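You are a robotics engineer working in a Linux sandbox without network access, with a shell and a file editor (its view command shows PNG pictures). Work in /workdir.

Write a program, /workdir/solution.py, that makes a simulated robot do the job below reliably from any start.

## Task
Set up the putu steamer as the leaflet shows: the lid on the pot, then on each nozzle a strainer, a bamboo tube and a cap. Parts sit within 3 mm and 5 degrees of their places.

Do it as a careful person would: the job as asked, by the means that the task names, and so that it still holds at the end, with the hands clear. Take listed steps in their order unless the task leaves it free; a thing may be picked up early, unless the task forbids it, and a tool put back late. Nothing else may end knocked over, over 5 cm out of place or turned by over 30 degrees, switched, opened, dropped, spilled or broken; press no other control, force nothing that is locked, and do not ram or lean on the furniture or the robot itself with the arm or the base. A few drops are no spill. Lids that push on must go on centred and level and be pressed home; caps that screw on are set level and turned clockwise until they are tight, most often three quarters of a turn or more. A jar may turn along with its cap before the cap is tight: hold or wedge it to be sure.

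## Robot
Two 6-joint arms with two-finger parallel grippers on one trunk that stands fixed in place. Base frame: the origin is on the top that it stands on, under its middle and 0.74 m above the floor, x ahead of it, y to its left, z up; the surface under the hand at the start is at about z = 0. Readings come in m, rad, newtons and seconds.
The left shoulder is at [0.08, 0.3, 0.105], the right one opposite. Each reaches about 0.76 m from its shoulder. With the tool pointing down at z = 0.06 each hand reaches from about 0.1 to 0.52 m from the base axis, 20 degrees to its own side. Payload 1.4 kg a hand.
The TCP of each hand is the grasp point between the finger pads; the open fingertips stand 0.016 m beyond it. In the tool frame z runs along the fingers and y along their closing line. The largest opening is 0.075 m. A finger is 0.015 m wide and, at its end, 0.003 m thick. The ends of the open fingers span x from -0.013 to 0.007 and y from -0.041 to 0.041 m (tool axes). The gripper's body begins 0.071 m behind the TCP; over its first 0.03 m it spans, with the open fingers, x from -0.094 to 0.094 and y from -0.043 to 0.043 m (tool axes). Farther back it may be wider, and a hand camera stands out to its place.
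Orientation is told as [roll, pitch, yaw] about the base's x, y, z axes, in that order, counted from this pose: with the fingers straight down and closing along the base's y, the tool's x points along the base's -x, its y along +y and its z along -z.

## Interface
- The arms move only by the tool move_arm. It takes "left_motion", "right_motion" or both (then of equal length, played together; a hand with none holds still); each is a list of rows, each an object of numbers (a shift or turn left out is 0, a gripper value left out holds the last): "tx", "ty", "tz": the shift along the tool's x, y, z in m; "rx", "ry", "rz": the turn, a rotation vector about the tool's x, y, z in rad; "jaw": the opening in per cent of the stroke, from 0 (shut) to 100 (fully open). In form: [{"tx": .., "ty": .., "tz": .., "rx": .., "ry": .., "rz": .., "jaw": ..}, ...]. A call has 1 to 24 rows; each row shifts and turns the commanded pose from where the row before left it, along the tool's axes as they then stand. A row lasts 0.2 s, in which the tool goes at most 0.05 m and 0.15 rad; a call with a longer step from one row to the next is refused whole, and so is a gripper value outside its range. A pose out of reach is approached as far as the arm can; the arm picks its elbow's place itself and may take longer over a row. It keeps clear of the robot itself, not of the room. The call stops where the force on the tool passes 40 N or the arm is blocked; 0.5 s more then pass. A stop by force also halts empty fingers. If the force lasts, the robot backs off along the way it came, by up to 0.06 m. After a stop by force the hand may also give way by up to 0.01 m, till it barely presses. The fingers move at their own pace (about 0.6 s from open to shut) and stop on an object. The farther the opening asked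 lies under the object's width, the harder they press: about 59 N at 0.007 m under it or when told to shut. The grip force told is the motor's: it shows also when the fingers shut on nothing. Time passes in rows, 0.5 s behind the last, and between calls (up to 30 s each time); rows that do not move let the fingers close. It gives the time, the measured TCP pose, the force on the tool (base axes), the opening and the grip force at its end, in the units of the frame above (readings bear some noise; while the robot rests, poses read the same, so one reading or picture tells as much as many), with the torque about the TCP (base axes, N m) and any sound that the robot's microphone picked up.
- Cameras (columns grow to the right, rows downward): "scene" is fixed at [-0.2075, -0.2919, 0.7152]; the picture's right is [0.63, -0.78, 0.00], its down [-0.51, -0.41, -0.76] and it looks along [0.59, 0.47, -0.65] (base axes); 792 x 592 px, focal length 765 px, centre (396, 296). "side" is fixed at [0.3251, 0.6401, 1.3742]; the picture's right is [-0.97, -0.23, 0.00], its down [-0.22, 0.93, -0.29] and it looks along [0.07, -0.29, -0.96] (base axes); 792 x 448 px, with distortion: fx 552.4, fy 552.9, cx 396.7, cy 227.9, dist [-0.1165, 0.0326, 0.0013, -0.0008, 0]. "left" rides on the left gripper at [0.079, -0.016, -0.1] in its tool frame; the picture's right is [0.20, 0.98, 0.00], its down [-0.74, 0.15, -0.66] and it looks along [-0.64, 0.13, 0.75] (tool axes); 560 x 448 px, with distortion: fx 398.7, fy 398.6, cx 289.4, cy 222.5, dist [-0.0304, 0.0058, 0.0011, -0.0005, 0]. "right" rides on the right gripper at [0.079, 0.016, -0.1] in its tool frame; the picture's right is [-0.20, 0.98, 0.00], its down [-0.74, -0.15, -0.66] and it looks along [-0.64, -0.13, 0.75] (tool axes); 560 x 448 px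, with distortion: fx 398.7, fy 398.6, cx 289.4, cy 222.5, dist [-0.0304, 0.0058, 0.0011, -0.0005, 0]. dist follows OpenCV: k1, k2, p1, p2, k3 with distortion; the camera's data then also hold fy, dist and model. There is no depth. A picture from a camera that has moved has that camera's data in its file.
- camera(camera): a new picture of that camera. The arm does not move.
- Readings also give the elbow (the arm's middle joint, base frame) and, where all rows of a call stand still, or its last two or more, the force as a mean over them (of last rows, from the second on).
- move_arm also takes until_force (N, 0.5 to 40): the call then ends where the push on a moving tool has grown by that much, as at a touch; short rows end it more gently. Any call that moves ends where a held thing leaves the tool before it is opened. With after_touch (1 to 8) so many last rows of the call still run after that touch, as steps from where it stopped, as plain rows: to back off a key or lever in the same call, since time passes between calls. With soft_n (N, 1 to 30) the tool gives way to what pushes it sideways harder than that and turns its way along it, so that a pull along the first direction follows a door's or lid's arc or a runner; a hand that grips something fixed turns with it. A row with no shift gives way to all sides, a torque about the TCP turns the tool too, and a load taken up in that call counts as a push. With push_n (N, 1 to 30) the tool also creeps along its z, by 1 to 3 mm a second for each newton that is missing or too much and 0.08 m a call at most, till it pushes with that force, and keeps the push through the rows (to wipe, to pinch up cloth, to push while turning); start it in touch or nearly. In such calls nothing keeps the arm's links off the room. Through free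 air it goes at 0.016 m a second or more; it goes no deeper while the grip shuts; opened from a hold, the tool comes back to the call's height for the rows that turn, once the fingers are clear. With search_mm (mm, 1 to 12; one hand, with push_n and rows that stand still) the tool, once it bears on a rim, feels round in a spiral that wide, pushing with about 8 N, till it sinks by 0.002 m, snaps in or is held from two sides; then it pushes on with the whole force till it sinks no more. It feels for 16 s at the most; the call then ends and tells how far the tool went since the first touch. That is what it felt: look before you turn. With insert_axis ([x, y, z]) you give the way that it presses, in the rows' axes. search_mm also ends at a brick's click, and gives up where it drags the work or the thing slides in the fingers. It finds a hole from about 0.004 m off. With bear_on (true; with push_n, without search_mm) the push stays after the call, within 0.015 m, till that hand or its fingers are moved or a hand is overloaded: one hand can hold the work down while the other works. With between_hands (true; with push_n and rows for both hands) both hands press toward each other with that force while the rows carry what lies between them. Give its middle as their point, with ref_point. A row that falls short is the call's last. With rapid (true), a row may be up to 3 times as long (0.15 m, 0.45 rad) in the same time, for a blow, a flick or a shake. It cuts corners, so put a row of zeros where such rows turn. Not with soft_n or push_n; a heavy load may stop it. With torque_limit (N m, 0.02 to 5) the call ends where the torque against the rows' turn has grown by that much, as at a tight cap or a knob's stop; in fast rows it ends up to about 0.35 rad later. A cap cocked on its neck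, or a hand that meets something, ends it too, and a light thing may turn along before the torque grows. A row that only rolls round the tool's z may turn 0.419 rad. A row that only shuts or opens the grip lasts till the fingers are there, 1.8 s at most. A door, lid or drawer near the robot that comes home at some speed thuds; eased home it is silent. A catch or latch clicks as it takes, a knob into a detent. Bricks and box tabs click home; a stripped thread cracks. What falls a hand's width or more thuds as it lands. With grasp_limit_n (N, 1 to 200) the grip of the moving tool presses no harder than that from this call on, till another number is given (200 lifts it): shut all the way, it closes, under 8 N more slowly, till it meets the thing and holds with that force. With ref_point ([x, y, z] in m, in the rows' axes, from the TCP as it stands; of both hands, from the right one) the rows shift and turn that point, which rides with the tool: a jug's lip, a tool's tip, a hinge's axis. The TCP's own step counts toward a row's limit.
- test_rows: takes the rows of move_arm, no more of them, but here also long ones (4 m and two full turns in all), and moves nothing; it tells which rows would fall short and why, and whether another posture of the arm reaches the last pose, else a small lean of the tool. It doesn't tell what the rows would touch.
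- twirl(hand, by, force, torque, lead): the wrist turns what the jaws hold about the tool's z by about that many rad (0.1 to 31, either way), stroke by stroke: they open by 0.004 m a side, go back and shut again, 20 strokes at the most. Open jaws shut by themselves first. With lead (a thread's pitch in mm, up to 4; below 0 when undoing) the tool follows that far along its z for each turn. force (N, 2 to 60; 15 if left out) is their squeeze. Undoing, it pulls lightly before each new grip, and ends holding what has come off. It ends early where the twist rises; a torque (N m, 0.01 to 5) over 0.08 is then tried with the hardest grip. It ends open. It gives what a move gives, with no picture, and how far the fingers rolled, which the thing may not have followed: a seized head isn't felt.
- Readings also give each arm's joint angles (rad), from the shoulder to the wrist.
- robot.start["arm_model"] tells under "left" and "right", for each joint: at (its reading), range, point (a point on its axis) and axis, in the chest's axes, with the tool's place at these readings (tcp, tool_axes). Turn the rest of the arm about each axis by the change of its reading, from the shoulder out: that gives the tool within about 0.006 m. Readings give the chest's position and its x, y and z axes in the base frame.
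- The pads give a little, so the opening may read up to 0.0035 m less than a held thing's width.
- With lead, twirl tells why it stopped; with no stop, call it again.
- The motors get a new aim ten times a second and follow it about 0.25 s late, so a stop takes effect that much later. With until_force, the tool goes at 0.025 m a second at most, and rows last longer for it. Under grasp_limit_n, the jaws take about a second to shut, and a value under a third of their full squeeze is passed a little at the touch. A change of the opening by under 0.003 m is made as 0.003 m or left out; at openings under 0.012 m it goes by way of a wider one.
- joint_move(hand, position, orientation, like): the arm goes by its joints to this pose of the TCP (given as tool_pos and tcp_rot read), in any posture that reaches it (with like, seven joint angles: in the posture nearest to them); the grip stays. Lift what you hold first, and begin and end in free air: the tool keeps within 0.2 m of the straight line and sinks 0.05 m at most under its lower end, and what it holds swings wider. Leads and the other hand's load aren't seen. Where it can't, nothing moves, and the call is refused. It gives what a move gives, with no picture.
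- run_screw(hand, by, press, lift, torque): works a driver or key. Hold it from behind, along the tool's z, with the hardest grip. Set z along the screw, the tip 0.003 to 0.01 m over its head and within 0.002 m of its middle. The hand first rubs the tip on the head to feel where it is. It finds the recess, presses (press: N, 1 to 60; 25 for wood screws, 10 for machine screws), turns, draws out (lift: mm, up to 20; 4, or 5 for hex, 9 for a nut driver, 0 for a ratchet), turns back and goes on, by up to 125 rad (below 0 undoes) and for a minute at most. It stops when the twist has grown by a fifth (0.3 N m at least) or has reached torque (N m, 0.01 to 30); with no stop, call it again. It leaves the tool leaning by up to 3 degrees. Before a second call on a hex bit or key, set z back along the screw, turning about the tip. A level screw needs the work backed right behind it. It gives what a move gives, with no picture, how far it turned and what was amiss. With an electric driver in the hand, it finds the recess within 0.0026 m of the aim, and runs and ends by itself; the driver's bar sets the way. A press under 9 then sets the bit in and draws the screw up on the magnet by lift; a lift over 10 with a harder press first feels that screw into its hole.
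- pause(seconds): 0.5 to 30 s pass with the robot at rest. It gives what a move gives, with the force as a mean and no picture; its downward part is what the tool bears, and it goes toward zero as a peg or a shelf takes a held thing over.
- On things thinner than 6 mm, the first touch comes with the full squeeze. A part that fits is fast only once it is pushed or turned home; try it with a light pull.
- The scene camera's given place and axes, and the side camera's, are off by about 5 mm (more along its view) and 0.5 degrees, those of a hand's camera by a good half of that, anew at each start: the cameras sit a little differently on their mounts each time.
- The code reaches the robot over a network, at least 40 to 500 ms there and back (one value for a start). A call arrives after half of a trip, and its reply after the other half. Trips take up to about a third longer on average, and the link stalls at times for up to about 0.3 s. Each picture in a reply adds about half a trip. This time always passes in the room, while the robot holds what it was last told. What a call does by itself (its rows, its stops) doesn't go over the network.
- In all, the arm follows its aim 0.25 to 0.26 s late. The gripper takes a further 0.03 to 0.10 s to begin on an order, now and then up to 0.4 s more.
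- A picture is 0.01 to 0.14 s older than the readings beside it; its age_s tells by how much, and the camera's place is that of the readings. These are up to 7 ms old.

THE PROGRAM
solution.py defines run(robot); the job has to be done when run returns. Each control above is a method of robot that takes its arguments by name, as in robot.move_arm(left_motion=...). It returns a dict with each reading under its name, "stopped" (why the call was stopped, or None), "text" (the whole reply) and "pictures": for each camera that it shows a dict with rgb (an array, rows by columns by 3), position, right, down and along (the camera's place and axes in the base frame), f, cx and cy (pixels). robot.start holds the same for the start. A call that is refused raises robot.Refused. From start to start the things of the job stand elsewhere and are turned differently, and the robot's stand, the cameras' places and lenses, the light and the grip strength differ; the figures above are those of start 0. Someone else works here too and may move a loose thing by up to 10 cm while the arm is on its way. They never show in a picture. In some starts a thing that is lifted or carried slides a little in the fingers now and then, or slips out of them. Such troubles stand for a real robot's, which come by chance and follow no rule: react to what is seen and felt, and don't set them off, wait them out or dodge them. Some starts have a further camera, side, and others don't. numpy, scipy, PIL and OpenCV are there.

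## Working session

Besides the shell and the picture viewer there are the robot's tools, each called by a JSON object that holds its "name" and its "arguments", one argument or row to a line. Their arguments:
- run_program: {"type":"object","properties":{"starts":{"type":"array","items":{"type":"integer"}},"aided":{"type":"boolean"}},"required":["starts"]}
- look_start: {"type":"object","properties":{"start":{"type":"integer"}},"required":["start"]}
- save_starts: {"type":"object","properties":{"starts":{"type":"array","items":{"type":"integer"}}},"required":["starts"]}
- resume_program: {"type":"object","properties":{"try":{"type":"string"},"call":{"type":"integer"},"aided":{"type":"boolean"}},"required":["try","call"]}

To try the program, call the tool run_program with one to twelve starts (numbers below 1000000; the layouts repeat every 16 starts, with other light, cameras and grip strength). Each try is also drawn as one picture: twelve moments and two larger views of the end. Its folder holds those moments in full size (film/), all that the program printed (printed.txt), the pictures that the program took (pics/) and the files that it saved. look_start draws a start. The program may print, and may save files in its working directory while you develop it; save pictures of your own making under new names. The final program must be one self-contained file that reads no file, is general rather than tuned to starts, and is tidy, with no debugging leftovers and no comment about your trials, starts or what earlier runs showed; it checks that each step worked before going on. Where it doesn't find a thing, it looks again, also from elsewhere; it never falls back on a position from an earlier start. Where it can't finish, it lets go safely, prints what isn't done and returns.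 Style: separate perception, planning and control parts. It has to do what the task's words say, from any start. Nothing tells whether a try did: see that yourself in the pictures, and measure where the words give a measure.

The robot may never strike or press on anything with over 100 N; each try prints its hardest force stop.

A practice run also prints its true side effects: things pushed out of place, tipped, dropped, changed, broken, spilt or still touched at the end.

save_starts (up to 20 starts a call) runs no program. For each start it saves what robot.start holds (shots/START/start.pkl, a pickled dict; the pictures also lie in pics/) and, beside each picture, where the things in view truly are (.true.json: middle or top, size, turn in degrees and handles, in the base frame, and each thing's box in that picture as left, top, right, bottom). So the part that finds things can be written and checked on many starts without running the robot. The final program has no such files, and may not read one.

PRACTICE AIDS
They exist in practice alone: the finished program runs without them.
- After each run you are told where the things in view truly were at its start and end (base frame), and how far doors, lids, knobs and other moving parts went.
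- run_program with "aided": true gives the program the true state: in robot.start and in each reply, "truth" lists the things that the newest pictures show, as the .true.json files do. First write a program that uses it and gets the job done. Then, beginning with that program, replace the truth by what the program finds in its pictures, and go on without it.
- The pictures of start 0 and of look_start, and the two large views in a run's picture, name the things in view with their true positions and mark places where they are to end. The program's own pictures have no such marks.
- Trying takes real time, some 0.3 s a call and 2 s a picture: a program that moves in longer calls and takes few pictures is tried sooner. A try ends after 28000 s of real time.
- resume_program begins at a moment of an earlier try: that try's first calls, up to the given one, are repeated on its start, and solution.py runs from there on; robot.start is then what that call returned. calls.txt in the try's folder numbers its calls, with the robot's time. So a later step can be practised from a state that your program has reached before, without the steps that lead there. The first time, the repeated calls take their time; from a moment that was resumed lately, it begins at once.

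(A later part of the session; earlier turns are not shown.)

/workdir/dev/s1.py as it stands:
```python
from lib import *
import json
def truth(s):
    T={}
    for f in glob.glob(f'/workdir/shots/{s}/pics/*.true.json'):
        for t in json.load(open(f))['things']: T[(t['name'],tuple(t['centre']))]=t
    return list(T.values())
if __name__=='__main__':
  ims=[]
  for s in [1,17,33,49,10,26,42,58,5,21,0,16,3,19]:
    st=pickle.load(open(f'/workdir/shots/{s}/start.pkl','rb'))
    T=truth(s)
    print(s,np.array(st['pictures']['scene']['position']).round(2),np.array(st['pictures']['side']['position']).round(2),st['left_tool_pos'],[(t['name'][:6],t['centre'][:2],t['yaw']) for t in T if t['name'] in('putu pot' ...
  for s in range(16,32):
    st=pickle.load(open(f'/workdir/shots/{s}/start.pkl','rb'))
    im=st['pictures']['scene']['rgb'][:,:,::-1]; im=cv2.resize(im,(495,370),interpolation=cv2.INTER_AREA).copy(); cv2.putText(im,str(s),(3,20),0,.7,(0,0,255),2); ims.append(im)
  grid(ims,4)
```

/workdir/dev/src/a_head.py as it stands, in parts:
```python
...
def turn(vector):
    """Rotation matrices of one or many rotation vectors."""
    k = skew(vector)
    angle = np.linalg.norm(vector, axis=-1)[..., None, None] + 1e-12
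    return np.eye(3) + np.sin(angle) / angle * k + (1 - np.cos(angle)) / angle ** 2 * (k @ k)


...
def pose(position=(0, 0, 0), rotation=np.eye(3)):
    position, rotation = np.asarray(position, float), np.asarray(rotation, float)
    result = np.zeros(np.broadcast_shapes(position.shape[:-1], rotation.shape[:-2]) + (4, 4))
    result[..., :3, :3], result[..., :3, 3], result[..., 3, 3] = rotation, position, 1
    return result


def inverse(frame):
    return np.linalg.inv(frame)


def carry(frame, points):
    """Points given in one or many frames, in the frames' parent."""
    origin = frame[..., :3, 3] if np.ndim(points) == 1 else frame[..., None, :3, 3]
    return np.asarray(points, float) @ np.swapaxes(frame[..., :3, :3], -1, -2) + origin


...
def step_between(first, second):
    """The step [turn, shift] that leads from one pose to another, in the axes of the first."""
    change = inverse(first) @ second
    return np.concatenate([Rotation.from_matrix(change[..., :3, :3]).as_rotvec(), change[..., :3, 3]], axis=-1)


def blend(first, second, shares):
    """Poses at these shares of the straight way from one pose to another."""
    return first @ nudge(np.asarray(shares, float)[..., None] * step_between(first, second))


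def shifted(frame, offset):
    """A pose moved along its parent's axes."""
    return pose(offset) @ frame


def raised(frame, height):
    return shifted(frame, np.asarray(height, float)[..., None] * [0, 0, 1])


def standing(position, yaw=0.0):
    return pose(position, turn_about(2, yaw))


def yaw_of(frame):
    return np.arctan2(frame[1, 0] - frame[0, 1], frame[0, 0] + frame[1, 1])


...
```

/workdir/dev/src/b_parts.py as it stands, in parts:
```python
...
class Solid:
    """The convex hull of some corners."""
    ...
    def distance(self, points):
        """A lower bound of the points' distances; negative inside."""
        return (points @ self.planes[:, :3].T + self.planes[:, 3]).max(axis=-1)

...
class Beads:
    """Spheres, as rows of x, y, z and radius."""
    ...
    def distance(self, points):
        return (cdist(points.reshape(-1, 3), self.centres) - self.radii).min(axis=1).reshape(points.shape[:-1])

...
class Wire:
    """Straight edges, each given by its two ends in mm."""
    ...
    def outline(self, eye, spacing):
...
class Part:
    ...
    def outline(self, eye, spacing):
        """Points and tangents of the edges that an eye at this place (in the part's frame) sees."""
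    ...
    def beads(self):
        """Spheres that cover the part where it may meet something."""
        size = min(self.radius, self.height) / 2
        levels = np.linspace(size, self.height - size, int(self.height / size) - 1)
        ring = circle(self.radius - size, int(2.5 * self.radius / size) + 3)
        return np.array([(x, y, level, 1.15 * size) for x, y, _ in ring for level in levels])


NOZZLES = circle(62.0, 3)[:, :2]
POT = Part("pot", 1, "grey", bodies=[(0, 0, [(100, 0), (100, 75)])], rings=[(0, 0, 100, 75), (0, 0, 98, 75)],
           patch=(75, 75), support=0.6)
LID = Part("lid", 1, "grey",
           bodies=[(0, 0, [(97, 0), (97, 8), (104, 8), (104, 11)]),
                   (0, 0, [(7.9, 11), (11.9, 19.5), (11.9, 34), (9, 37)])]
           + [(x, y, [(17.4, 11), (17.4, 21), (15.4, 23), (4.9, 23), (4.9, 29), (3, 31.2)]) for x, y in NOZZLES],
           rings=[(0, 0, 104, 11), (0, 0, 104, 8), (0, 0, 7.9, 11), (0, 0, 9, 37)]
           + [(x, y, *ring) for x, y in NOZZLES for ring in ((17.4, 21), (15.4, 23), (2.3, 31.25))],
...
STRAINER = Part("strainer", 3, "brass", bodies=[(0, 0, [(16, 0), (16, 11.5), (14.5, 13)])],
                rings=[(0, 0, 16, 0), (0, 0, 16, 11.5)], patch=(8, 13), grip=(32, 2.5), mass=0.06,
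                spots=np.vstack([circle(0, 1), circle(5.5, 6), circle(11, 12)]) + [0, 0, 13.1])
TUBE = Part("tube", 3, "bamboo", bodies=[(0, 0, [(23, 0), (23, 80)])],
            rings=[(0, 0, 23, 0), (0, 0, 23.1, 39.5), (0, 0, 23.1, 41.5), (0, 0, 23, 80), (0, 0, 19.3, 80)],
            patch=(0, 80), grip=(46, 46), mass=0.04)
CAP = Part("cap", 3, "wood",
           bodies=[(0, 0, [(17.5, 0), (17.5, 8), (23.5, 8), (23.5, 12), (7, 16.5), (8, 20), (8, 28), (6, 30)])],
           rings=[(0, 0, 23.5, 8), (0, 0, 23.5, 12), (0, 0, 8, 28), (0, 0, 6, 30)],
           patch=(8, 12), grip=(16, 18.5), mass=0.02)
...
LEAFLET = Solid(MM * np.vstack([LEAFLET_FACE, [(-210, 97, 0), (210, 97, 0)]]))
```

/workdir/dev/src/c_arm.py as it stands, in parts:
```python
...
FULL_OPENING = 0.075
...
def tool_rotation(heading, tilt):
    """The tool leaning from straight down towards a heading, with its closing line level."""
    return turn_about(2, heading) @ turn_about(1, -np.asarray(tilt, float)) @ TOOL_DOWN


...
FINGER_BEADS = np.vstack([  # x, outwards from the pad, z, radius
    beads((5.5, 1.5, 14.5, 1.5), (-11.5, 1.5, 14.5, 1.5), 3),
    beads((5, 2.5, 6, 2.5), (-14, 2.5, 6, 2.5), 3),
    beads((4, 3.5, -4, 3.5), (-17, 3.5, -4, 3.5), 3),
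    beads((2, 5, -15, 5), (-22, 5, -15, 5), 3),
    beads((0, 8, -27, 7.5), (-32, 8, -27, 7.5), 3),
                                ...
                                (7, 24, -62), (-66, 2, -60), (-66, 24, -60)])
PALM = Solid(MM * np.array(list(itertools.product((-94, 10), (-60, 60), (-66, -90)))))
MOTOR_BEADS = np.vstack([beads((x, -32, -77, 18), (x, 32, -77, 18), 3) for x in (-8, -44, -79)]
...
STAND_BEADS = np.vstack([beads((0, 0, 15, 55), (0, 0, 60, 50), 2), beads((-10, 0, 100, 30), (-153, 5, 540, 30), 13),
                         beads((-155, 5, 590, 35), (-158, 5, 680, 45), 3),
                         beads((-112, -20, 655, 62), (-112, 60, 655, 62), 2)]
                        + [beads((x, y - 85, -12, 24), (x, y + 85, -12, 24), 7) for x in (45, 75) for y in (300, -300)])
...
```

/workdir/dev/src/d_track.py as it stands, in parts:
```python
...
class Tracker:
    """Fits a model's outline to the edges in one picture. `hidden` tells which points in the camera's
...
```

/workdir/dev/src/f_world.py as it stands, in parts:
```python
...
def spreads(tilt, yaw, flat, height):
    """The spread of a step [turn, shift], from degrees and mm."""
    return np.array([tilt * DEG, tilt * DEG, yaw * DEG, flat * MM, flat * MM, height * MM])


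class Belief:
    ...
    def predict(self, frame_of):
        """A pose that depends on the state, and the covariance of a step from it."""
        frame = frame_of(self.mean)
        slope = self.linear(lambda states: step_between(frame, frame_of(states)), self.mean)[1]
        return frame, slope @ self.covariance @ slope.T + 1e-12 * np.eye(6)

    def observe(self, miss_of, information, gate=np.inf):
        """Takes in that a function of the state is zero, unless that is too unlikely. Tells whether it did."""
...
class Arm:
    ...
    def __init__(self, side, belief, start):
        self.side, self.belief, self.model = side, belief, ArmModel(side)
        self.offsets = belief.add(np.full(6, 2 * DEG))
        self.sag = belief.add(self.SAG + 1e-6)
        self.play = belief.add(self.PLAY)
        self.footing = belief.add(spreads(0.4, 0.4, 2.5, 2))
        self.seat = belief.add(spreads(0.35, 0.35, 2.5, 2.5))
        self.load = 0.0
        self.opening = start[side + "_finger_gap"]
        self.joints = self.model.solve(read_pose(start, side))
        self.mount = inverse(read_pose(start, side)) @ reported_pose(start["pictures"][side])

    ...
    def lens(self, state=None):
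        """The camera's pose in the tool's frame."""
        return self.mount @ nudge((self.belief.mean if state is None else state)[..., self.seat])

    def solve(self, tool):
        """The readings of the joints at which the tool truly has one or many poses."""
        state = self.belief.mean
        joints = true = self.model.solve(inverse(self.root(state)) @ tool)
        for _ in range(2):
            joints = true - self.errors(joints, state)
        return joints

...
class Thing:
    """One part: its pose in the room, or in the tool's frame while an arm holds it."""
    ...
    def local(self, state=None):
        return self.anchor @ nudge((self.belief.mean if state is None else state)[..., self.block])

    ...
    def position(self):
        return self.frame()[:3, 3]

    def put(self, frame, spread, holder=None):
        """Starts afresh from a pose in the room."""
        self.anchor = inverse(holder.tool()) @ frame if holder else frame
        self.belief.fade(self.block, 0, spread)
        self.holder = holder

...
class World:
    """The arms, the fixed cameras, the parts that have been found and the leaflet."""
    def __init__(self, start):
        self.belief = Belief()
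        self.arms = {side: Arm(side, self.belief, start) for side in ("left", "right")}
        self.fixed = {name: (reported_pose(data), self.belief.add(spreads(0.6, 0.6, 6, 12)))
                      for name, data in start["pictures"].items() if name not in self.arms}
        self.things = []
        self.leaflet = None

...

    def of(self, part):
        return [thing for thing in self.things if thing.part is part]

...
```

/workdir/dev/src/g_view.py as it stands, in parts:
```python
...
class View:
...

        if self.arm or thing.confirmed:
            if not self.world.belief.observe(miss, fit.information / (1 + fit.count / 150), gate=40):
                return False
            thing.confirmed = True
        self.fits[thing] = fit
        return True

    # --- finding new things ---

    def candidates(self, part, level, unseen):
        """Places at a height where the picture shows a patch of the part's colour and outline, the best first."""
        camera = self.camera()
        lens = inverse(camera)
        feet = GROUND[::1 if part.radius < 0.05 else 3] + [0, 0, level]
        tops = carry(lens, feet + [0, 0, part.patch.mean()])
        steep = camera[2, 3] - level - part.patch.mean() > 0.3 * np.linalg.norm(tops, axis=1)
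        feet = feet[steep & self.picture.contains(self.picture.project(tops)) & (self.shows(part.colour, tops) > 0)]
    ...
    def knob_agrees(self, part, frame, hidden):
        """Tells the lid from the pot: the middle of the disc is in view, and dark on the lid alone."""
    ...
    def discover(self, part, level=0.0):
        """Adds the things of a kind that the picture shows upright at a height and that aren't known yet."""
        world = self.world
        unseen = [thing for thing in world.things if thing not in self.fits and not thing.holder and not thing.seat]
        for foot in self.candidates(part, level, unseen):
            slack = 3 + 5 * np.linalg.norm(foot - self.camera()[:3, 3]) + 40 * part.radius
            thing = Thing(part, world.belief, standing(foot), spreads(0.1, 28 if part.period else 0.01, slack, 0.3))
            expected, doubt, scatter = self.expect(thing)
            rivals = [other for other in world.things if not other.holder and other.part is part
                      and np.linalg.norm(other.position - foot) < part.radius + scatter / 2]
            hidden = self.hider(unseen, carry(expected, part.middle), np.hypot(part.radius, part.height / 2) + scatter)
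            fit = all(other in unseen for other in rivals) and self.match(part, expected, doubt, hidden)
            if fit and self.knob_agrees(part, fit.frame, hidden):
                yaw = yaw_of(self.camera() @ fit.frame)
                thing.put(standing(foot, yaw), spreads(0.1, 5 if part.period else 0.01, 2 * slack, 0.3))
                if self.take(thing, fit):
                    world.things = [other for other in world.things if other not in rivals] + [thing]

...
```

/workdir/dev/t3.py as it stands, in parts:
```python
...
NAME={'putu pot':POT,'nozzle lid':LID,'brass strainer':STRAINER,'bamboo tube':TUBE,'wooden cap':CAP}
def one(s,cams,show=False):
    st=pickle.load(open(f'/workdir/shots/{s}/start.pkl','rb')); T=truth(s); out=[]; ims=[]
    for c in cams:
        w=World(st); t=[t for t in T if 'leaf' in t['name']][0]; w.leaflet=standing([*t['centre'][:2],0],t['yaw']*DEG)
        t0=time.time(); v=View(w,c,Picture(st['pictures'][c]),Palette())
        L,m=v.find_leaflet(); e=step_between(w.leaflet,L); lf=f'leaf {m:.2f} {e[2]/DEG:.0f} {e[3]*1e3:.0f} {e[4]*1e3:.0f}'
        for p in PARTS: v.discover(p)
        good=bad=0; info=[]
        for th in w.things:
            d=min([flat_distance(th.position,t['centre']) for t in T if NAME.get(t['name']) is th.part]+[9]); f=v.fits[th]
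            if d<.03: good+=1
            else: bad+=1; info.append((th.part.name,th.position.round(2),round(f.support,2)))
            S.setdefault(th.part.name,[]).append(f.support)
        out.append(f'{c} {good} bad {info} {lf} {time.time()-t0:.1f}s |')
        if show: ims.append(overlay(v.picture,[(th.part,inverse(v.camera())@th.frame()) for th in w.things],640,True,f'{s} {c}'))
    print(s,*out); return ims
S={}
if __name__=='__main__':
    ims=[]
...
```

View /workdir/v/a.png

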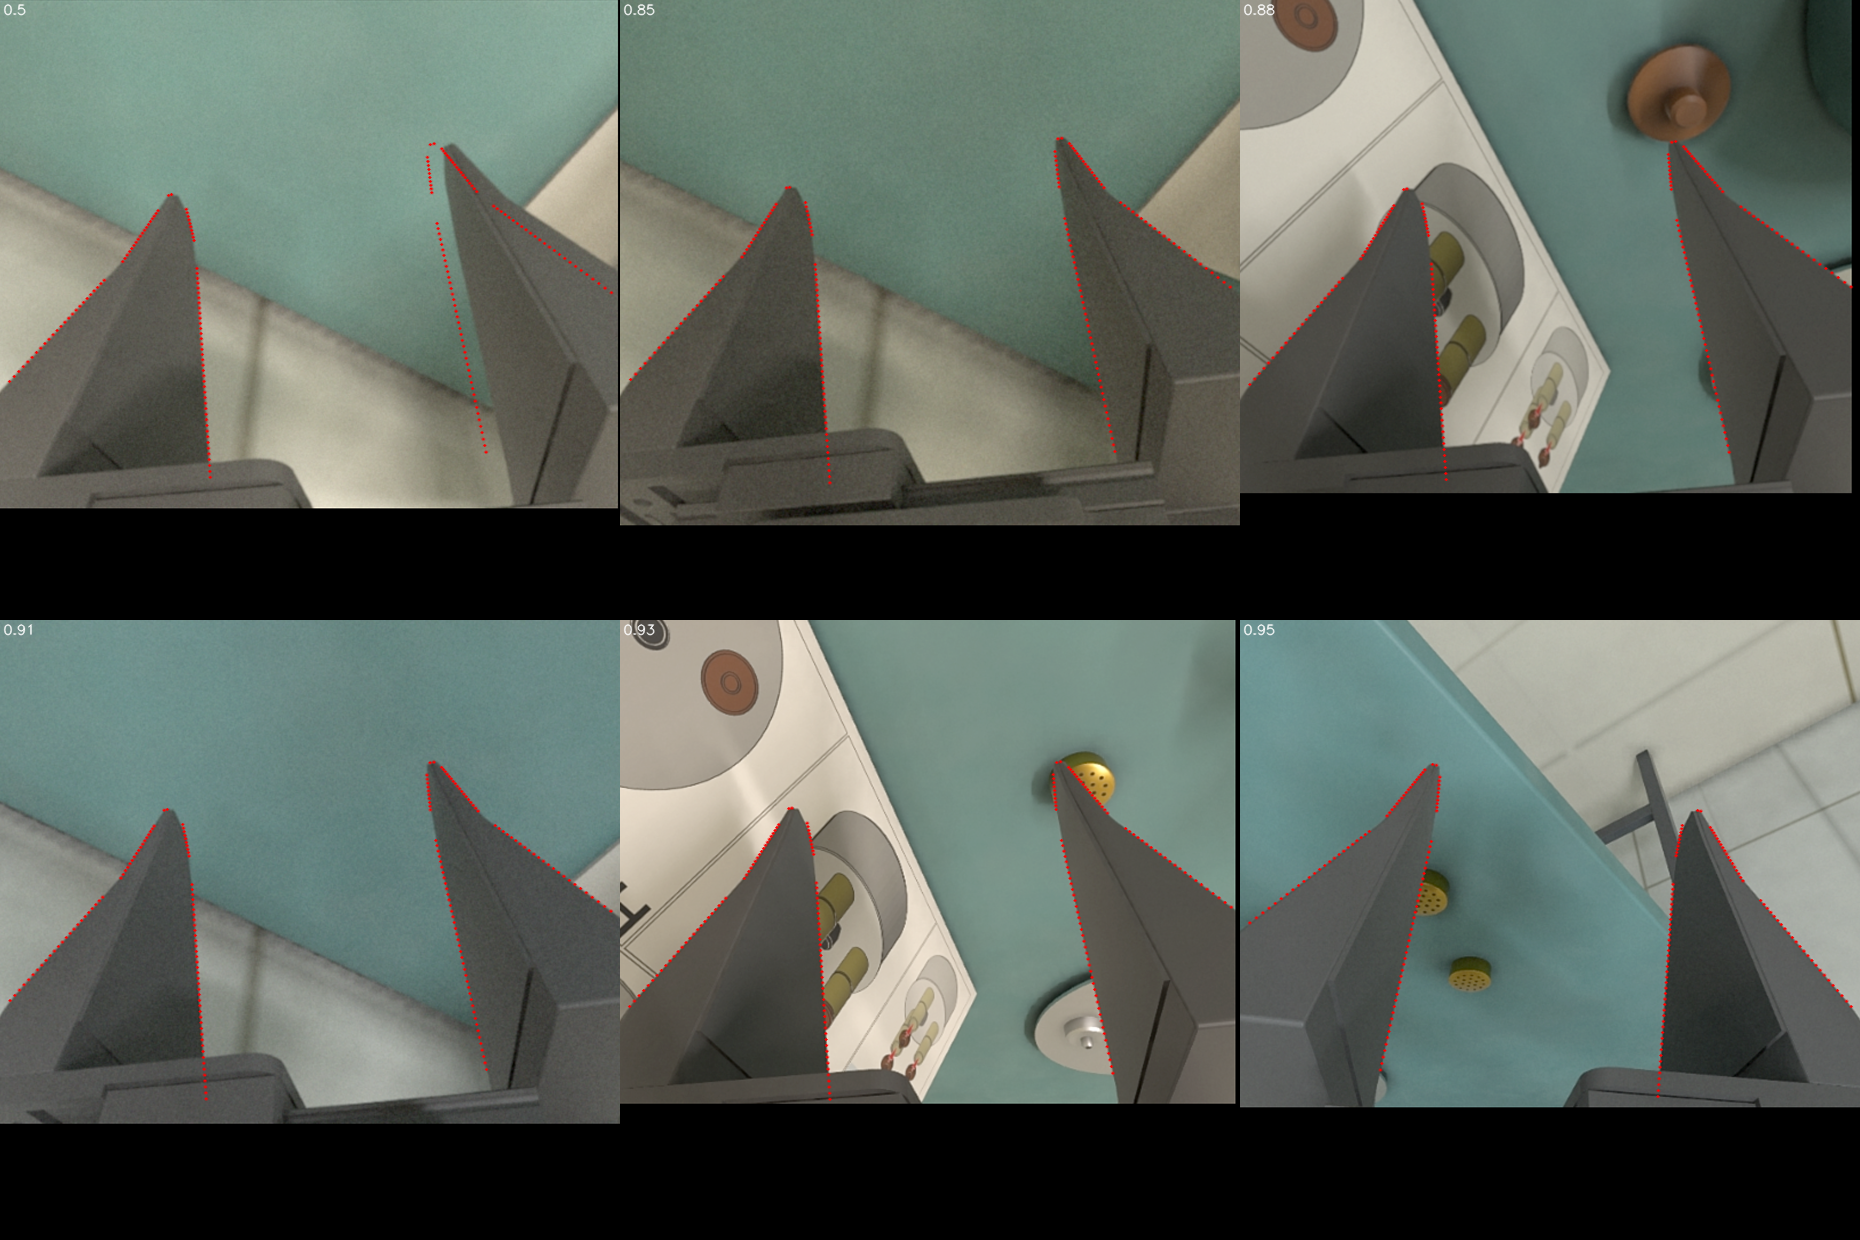

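```bash
cd /workdir/dev; df -h /workdir | tail -1; python - <<'E'
s=open('src/c_arm.py').read()
s=s.replace('''PALM = Solid(''','''FINGER_EDGES = np.array([  # the outline of the open left hand's fingers for its own camera, in mm
    [(8.9, -39.5, 8.3), (9.8, -43.0, -14.8)], [(10.0, -44.6, -19.8), (11.4, -55.5, -48.8)],
    [(-12.1, -36.7, 4.6), (-48.4, -38.3, -46.6)], [(8.8, -36.8, 11.1), (8.8, -38.8, 11.1)],
    [(5.7, -36.3, 11.2), (-7.3, -36.8, 10.8)], [(5.9, 41.7, 8.9), (6.5, 45.2, -14.1)],
    [(6.6, 47.7, -19.1), (7.1, 59.0, -48.0)], [(-14.9, 37.6, 5.2), (-44.0, 37.5, -35.8)],
    [(5.8, 39.1, 15.9), (5.7, 41.1, 16.0)]])
PALM = Solid(''')
open('src/c_arm.py','w').write(s)
s=open('src/f_world.py').read()
s=s.replace("spreads(0.35, 0.35, 2.5, 2.5))\n        self.load = 0.0","spreads(0.35, 0.35, 3.2, 3.2))\n        self.fingers_seen = False\n        self.load = 0.0")
s=s.replace("spreads(0.6, 0.6, 6, 12)","spreads(0.7, 0.7, 7, 14)")
s=s.replace('''    def of(self, part):''','''    def held(self, arm):
        return next((thing for thing in self.things if thing.holder is arm), None)

    def of(self, part):''')
open('src/f_world.py','w').write(s)
s=open('src/g_view.py').read()
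s=s.replace('''    # --- finding new things ---
''','''    def measure_seat(self):
        """Finds out from the open fingers how the hand's camera really sits."""
        def tool(states):
            return inverse(self.arm.lens(states))

        fingers = Wire(FINGER_EDGES * [1, self.arm.model.sign, 1])
        fit = Tracker(self.picture, fingers, lambda points: np.zeros(len(points), bool)).fit(
            *self.world.belief.predict(tool))
        if fit.support > 0.75:
            doubt = inverse(fit.information + 1e-6 * np.eye(6)) + np.diag(np.square(spreads(0.2, 0.2, 0.4, 0.4)))
            self.arm.fingers_seen = self.world.belief.observe(lambda states: step_between(fit.frame, tool(states)),
                                                              inverse(doubt), gate=40)

    # --- finding new things ---
''')
s=s.replace("            if fit and self.knob_agrees(part, fit.frame, hidden):","            if fit and fit.support > part.support + 0.1 and self.knob_agrees(part, fit.frame, hidden):")
open('src/g_view.py','w').write(s)
s=open('src/b_parts.py').read()
s=s.replace("(0, 0, 23.1, 39.5), (0, 0, 23.1, 41.5)","(0, 0, 23.2, 39), (0, 0, 23.2, 41)").replace("support=0.6)","support=0.55)")
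open('src/b_parts.py','w').write(s)
E
cat > src/h_plan.py <<'E'


# ======================================================================================================
# Planning
# ======================================================================================================

TABLE = "table"
TILTS = DEG * np.arange(-20, 56, 5)
HEADINGS = DEG * np.arange(-180, 180, 12)
ROOMY = 18 * MM
WALL = Solid(np.array(list(itertools.product((-1.5, 1.5), (0.12, 1), (-1, 2)))))


def grip_pose(part, heading, tilt):
    """The tool's pose in a part's frame when it holds the part with the ends of its pads."""
    tilt = np.asarray(tilt, float)
    on_axis = -3 + 8 * np.clip(tilt / (45 * DEG), -1, 1)
    above_lowest = np.maximum((7 - on_axis) * np.sin(tilt), (-13 - on_axis) * np.sin(tilt))
    pad_end = MM * np.stack(np.broadcast_arrays(on_axis, 0, 16), axis=-1)
    return raised(pose(rotation=tool_rotation(heading, tilt)) @ pose(-pad_end), part.grip_height + MM * above_lowest)


def backed_off(tool, part):
    """The pose from which the open hand comes down on a part, and to which it leaves again."""
    way = [0, 0, 1] - tool[..., :3, 2]
    return shifted(tool, way / np.maximum(way[..., 2:], 1) * (part.height - part.grip_height + 20 * MM))


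def wide_opening(part):
    return min(part.grip_width + 24 * MM, FULL_OPENING)


def narrow_opening(part):
    return part.grip_width + 12 * MM


class Seat:
    """Where a part is to go: a pose on the thing that carries it, or on the table.

    depth: how far the part sinks from where it could first touch; around: what else it comes close to.
    """

    def __init__(self, base, offset, depth=0.0, around=()):
        self.base, self.offset, self.depth = base, offset, depth
        self.near = [base or TABLE, *around]

    def frame(self, state=None):
        return self.base.frame(state) @ self.offset if self.base else self.offset


class Planner:
    """Finds grips, viewpoints and ways for one arm that keep clear of all that is known."""

    def __init__(self, world, arm):
        self.world, self.arm = world, arm
        self.chance = np.random.default_rng(0)

    def obstacles(self):
        """For each obstacle: its key, its shape, the pose of the room in its frame, and the margin to keep."""
        world = self.world
        found = [(thing, thing.part, inverse(thing.frame()), (3 if thing.confirmed else 20) * MM)
                 for thing in world.things if thing.holder is not self.arm]
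        found += [(arm, arm.beads(), np.eye(4), 25 * MM) for arm in world.arms.values() if arm is not self.arm]
        if world.leaflet is not None:
            found += [(shape, shape, inverse(world.leaflet), 12 * MM) for shape in (LEAFLET, WALL)]
        return found + [(None, Beads(STAND_BEADS), np.eye(4), 8 * MM)]

    def clearance(self, joints, opening, near=(), load=None, without=None):
        """The room to spare at each of many postures. The fingers may come close to the things in `near`, and
        a load (its part and its poses in the tool's frame) may touch them."""
        centres, radii = self.arm.outline(joints, opening)
        index = np.arange(len(radii))
        fingers, hand = index < 2 * len(FINGER_BEADS), index < 2 * len(FINGER_BEADS) + len(self.arm.model.hand_beads)
        trunk = ~hand & (index < hand.sum() + 7)
        own = np.linalg.norm(centres[:, hand, None] - centres[:, None, trunk], axis=-1) - radii[trunk]
        least = (own.min(axis=-1) - radii[hand]).min(axis=-1) - 5 * MM
        carried = np.zeros(len(radii), bool)
        if load:
            spheres = load[0].beads()
            extra = carry(self.arm.tool(joints) @ load[1], spheres[:, :3])
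            own = np.linalg.norm(extra[:, :, None] - centres[:, None, trunk], axis=-1) - radii[trunk]
            least = np.minimum(least, (own.min(axis=-1) - spheres[:, 3]).min(axis=-1) - 5 * MM)
            centres, radii = np.concatenate([centres, extra], axis=1), np.r_[radii, spheres[:, 3]]
            fingers, trunk = np.pad(fingers, (0, len(spheres))), np.pad(trunk, (0, len(spheres)))
            carried = np.pad(carried, (0, len(spheres)), constant_values=True)
        centres, radii, fingers, carried = centres[:, ~trunk], radii[~trunk], fingers[~trunk], carried[~trunk]
        gaps = [(TABLE, centres[..., 2] - radii, 2 * MM)]
        gaps += [(key, shape.distance(carry(frame, centres)) - radii, margin)
                 for key, shape, frame, margin in self.obstacles() if key is not without or key is None]
        for key, gap, margin in gaps:
            spare = gap - margin
            if key in near:
                spare = np.where(carried | fingers & (gap > -0.5 * MM), np.inf, spare)
            least = np.minimum(least, spare.min(axis=-1))
        return least

    def worth(self, tools, opening, **options):
        """How good each of many rows of tool poses is for the arm: negative where it can't or mustn't take them."""
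        joints = self.arm.solve(tools)
        leeway = self.arm.model.leeway(joints).min(axis=-1)
        scores = np.full(len(tools), -1.0)
        good = leeway > 0.03
        if good.any():
            if options.get("load"):
                part, grips = options["load"]
                options["load"] = part, np.repeat(np.broadcast_to(grips, (len(tools), 4, 4))[good], tools.shape[1], axis=0)
            room = self.clearance(joints[good].reshape(-1, 6), opening, **options).reshape(good.sum(), -1).min(axis=1)
            turned = np.abs(joints[good, 0, 4] - np.pi / 2) + 0.5 * np.abs(joints[good, 0, 5])
            scores[good] = np.where(room < 0, -1, 0.5 + np.sqrt(np.clip(room / ROOMY, 0, 1))
                                    + np.sqrt(np.minimum(leeway[good] / 0.35, 1)) - 0.15 * turned)
        return scores

    def placings(self, thing, seat, grips, headings):
        """Tool poses that put a thing, held in these ways, on a seat, and their worth."""
        part = thing.part
        tools = seat.frame() @ standing([0, 0, 0], headings) @ grips
        down = np.stack([tools, raised(tools, seat.depth + 15 * MM)], axis=1)
        away = np.stack([tools, backed_off(tools, part)], axis=1)
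        going = self.worth(down, part.grip_width, near=seat.near, load=(part, inverse(grips)), without=thing)
        return tools, np.minimum(going, self.worth(away, narrow_opening(part), near=seat.near, without=thing))

    def pickings(self, thing, grips):
        """The worth of taking a thing from where it is in these ways."""
        tools = thing.frame() @ grips
        start = backed_off(tools, thing.part)
        way = np.stack([tools, blend(tools, start, 0.5), start, raised(tools, 25 * MM)], axis=1)
        near = [thing, TABLE] + (thing.seat.near if thing.seat else [])
        return self.worth(way, wide_opening(thing.part), near=near)

    def grip(self, thing, seat):
        """The best way to hold a thing for both taking it and seating it: its worth and the tool's pose in the
        thing's frame."""
        headings, tilts = (values.ravel() for values in np.meshgrid(HEADINGS, TILTS))
        grips = grip_pose(thing.part, headings, tilts)
        taking = self.pickings(thing, grips).reshape(len(TILTS), -1)
        usable = np.repeat(taking.max(axis=1) > 0, len(HEADINGS))
        seating = np.full(len(grips), -1.0)
        if usable.any():
            seating[usable] = self.placings(thing, seat, grips[usable], 0.0)[1]
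        seating = seating.reshape(len(TILTS), -1).max(axis=1)[:, None]
        scores = np.where((taking > 0) & (seating > 0), 1 + taking + seating - 0.8 * np.abs(TILTS[:, None]), -1).ravel()
        return scores.max(), grips[scores.argmax()]

    def route(self, goal, opening):
        """Postures from the present one to a goal between which the joints can move evenly, or None."""
        held = self.world.held(self.arm)
        load = held and (held.part, held.local())
        start = self.arm.joints
        ends = self.clearance(np.array([start, goal]), opening, load=load)
        tips = self.arm.tool(np.array([start, goal]))[:, :3, 3]

        def spare(postures):
            joints = np.vstack([np.linspace(a, b, 3 + int(np.abs(b - a).max() / 0.04))
                                for a, b in zip(postures, postures[1:])])
            away = np.linalg.norm(self.arm.tool(joints)[:, None, :3, 3] - tips, axis=-1)
            wanted = np.minimum((np.minimum(ends, ROOMY) - 3 * MM + 0.25 * away).min(axis=1), 1.5 * ROOMY)
            return (self.clearance(joints, opening, load=load) - wanted).min()

        if spare([start, goal]) >= 0:
            return [start, goal]
        detours = self.detours(start, goal, opening, load)
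        for postures in detours[:150]:
            if spare(postures) >= 0:
                return postures
        return None

    def detours(self, start, goal, opening, load):
        """Ways round by one or two postures in free air, the shortest first."""
        def aside(posture, count):
            tool = self.arm.tool(posture)
            shifts = self.chance.normal(size=(count, 3)) * 0.03 + self.chance.uniform(0.02, 0.2, (count, 1)) * [0, 0, 1]
            turns = self.chance.uniform(0, 0.6, (count, 1)) * -tool[:3, 1] * self.chance.integers(2, size=(count, 1))
            joints = self.arm.solve(pose(tool[:3, 3] + shifts, turn(turns) @ tool[:3, :3]))
            joints = np.vstack([joints, posture + self.chance.normal(size=(count, 6)) * 0.3])
            joints = joints[self.arm.model.leeway(joints) > 0.05]
            joints = joints[self.arm.tool(joints)[:, 2, 2] < -0.15] if len(joints) else joints
            return joints[self.clearance(joints, opening, load=load) > 1.5 * ROOMY] if len(joints) else joints

        def length(postures):
            return sum(np.linalg.norm((b - a) * [1.5, 1.5, 1.2, 0.7, 0.6, 0.4]) for a, b in zip(postures, postures[1:]))

        leaving, midway, coming = aside(start, 60), aside((start + goal) / 2, 60), aside(goal, 60)
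        ways = [[start, via, goal] for via in np.vstack([leaving[::4], midway[::2], coming[::4]])]
        if len(leaving) and len(coming):
            ways += [[start, self.chance.choice(leaving), self.chance.choice(coming), goal] for _ in range(100)]
        return sorted(ways, key=length)
E
cat > t6.py <<'E'
from lib import *
from t3 import NAME
from s1 import truth
def truthworld(s):
    st=pickle.load(open(f'/workdir/shots/{s}/start.pkl','rb')); w=World(st)
    for t in truth(s):
        p=NAME.get(t['name'])
        if p is None: w.leaflet=standing([*t['centre'][:2],0],t['yaw']*DEG); continue
        th=Thing(p,w.belief,standing([*t['centre'][:2],0],(t['yaw']+90)*DEG),spreads(.1,2,1,.3)); th.confirmed=True; w.things.append(th)
    for a in w.arms.values(): w.belief.mean[a.sag]=-a.SAG
    return w
def desc(T):
    z=T[:3,2]; return f't{np.degrees(np.arctan2(-T[2,0],-T[2,2])):.0f}'
if __name__=='__main__':
  for s in range(16):
    w=truthworld(s); t0=time.time(); pl={k:Planner(w,a) for k,a in w.arms.items()}; pot=w.of(POT)[0]; lid=w.of(LID)[0]; out=[]
    def do(th,seat):
        sc,g=pl['left'].grip(th,seat)
        if sc<0:
            sr,g=pl['right'].grip(th,seat); out.append(f'[{th.part.name} {th.position[:2].round(2)} R:{sr:.1f}]')
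        else: out.append(f'{sc:.1f}{desc(g)}')
        th.put(seat.frame(),spreads(1,1,1,1)); th.seat=seat
    do(lid,Seat(pot,standing([0,0,.067],yaw_of(lid.frame())),.008))
    S=w.of(STRAINER);Tb=w.of(TUBE);C=w.of(CAP)
    for k in range(3): do(S[k],Seat(lid,standing([*NOZZLES[k]*MM,.023]),.008))
    for k in range(3): do(Tb[k],Seat(lid,standing([*NOZZLES[k]*MM,.011]),.025,[S[k]]))
    for k in range(3): do(C[k],Seat(Tb[k],standing([0,0,.072]),.008))
    print(s,*out,f'{time.time()-t0:.1f}s')
E
python t6.py
```

```text
/dev/vda        252G  1.9G   80G   3% /
0 5.6t25 5.5t15 5.6t10 5.6t15 [tube [0.28 0.29] R:-1.0] [tube [ 0.46 -0.02] R:-1.0] [tube [ 0.17 -0.04] R:-1.0] 5.3t30 5.3t45 5.6t30 3.8s
1 [lid [ 0.73 -0.06] R:-1.0] [strainer [ 0.45 -0.15] R:4.9] 5.1t35 [strainer [0.76 0.18] R:-1.0] [tube [ 0.16 -0.04] R:-1.0] [tube [ 0.25 -0.05] R:-1.0] [tube [ 0.39 -0.01] R:-1.0] 5.6t30 5.4t25 5.5t25 3.5s
2 5.4t40 5.6t15 5.2t10 5.3t30 [tube [0.31 0.03] R:-1.0] [tube [0.23 0.07] R:-1.0] [tube [ 0.41 -0.02] R:-1.0] 5.3t30 5.4t35 5.4t30 3.5s
3 5.3t45 5.2t40 5.5t20 5.2t40 [tube [0.37 0.03] R:-1.0] [tube [0.1  0.09] R:-1.0] [tube [0.3 0.2] R:-1.0] 5.6t30 5.3t30 5.6t30 3.1s
4 5.5t35 5.5t10 5.4t15 5.6t10 [tube [ 0.35 -0.11] R:-1.0] [tube [0.48 0.2 ] R:-1.0] [tube [0.12 0.08] R:-1.0] 5.6t30 5.6t30 5.5t30 5.0s
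5 5.6t25 5.5t10 5.6t10 5.6t15 [tube [ 0.38 -0.03] R:-1.0] [tube [0.23 0.01] R:-1.0] [tube [0.51 0.11] R:-1.0] 5.6t30 [cap [0.16 0.27] R:-1.0] 5.5t30 4.8s
6 5.3t45 5.4t25 5.6t10 5.6t10 [tube [ 0.21 -0.05] R:-1.0] [tube [0.29 0.05] R:-1.0] [tube [0.21 0.13] R:-1.0] 5.5t30 4.6t20 5.5t25 4.0s
7 5.4t45 5.6t15 5.5t20 5.6t10 [tube [ 0.24 -0.11] R:-1.0] [tube [0.21 0.17] R:-1.0] [tube [0.45 0.13] R:-1.0] 5.5t30 5.6t30 5.5t30 3.9s
8 5.5t35 5.6t10 5.6t10 5.3t10 [tube [0.18 0.02] R:-1.0] [tube [0.53 0.15] R:-1.0] [tube [0.06 0.08] R:-1.0] 5.6t30 5.6t30 5.5t30 4.4s
9 5.3t35 5.5t10 4.8t40 5.6t15 [tube [0.56 0.18] R:-1.0] [tube [ 0.34 -0.03] R:-1.0] [tube [ 0.3  -0.09] R:-1.0] 5.6t30 5.2t25 5.5t30 4.5s
10 4.6t55 5.2t15 5.3t35 5.5t20 [tube [ 0.19 -0.17] R:-1.0] [tube [ 0.12 -0.  ] R:-1.0] [tube [0.19 0.17] R:-1.0] 5.6t30 [cap [ 0.42 -0.16] R:5.5] 5.5t30 4.0s
11 5.7t20 5.0t-5 5.6t15 5.6t10 [tube [0.28 0.29] R:-1.0] [tube [ 0.25 -0.04] R:-1.0] [tube [ 0.42 -0.03] R:-1.0] 5.5t35 5.4t25 5.6t30 4.0s
12 5.5t30 5.4t25 5.5t15 5.6t10 [tube [0.3  0.12] R:-1.0] [tube [0.17 0.24] R:-1.0] [tube [ 0.13 -0.09] R:-1.0] 5.3t25 5.5t30 5.6t30 3.6s
13 5.7t20 5.4t15 5.4t20 5.6t10 [tube [0.3  0.39] R:-1.0] [tube [0.15 0.08] R:-1.0] [tube [0.11 0.13] R:-1.0] 5.6t30 5.3t25 5.6t30 4.2s
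14 5.3t50 5.6t15 5.3t25 5.6t10 [tube [ 0.18 -0.14] R:-1.0] [tube [ 0.39 -0.04] R:-1.0] [tube [0.5  0.07] R:-1.0] 5.6t30 5.6t30 5.6t30 3.6s
15 5.3t40 5.5t10 5.5t10 5.5t15 [tube [0.57 0.27] R:-1.0] [tube [0.35 0.17] R:-1.0] [tube [ 0.28 -0.05] R:-1.0] 5.4t30 5.6t30 5.0t30 4.0s
```

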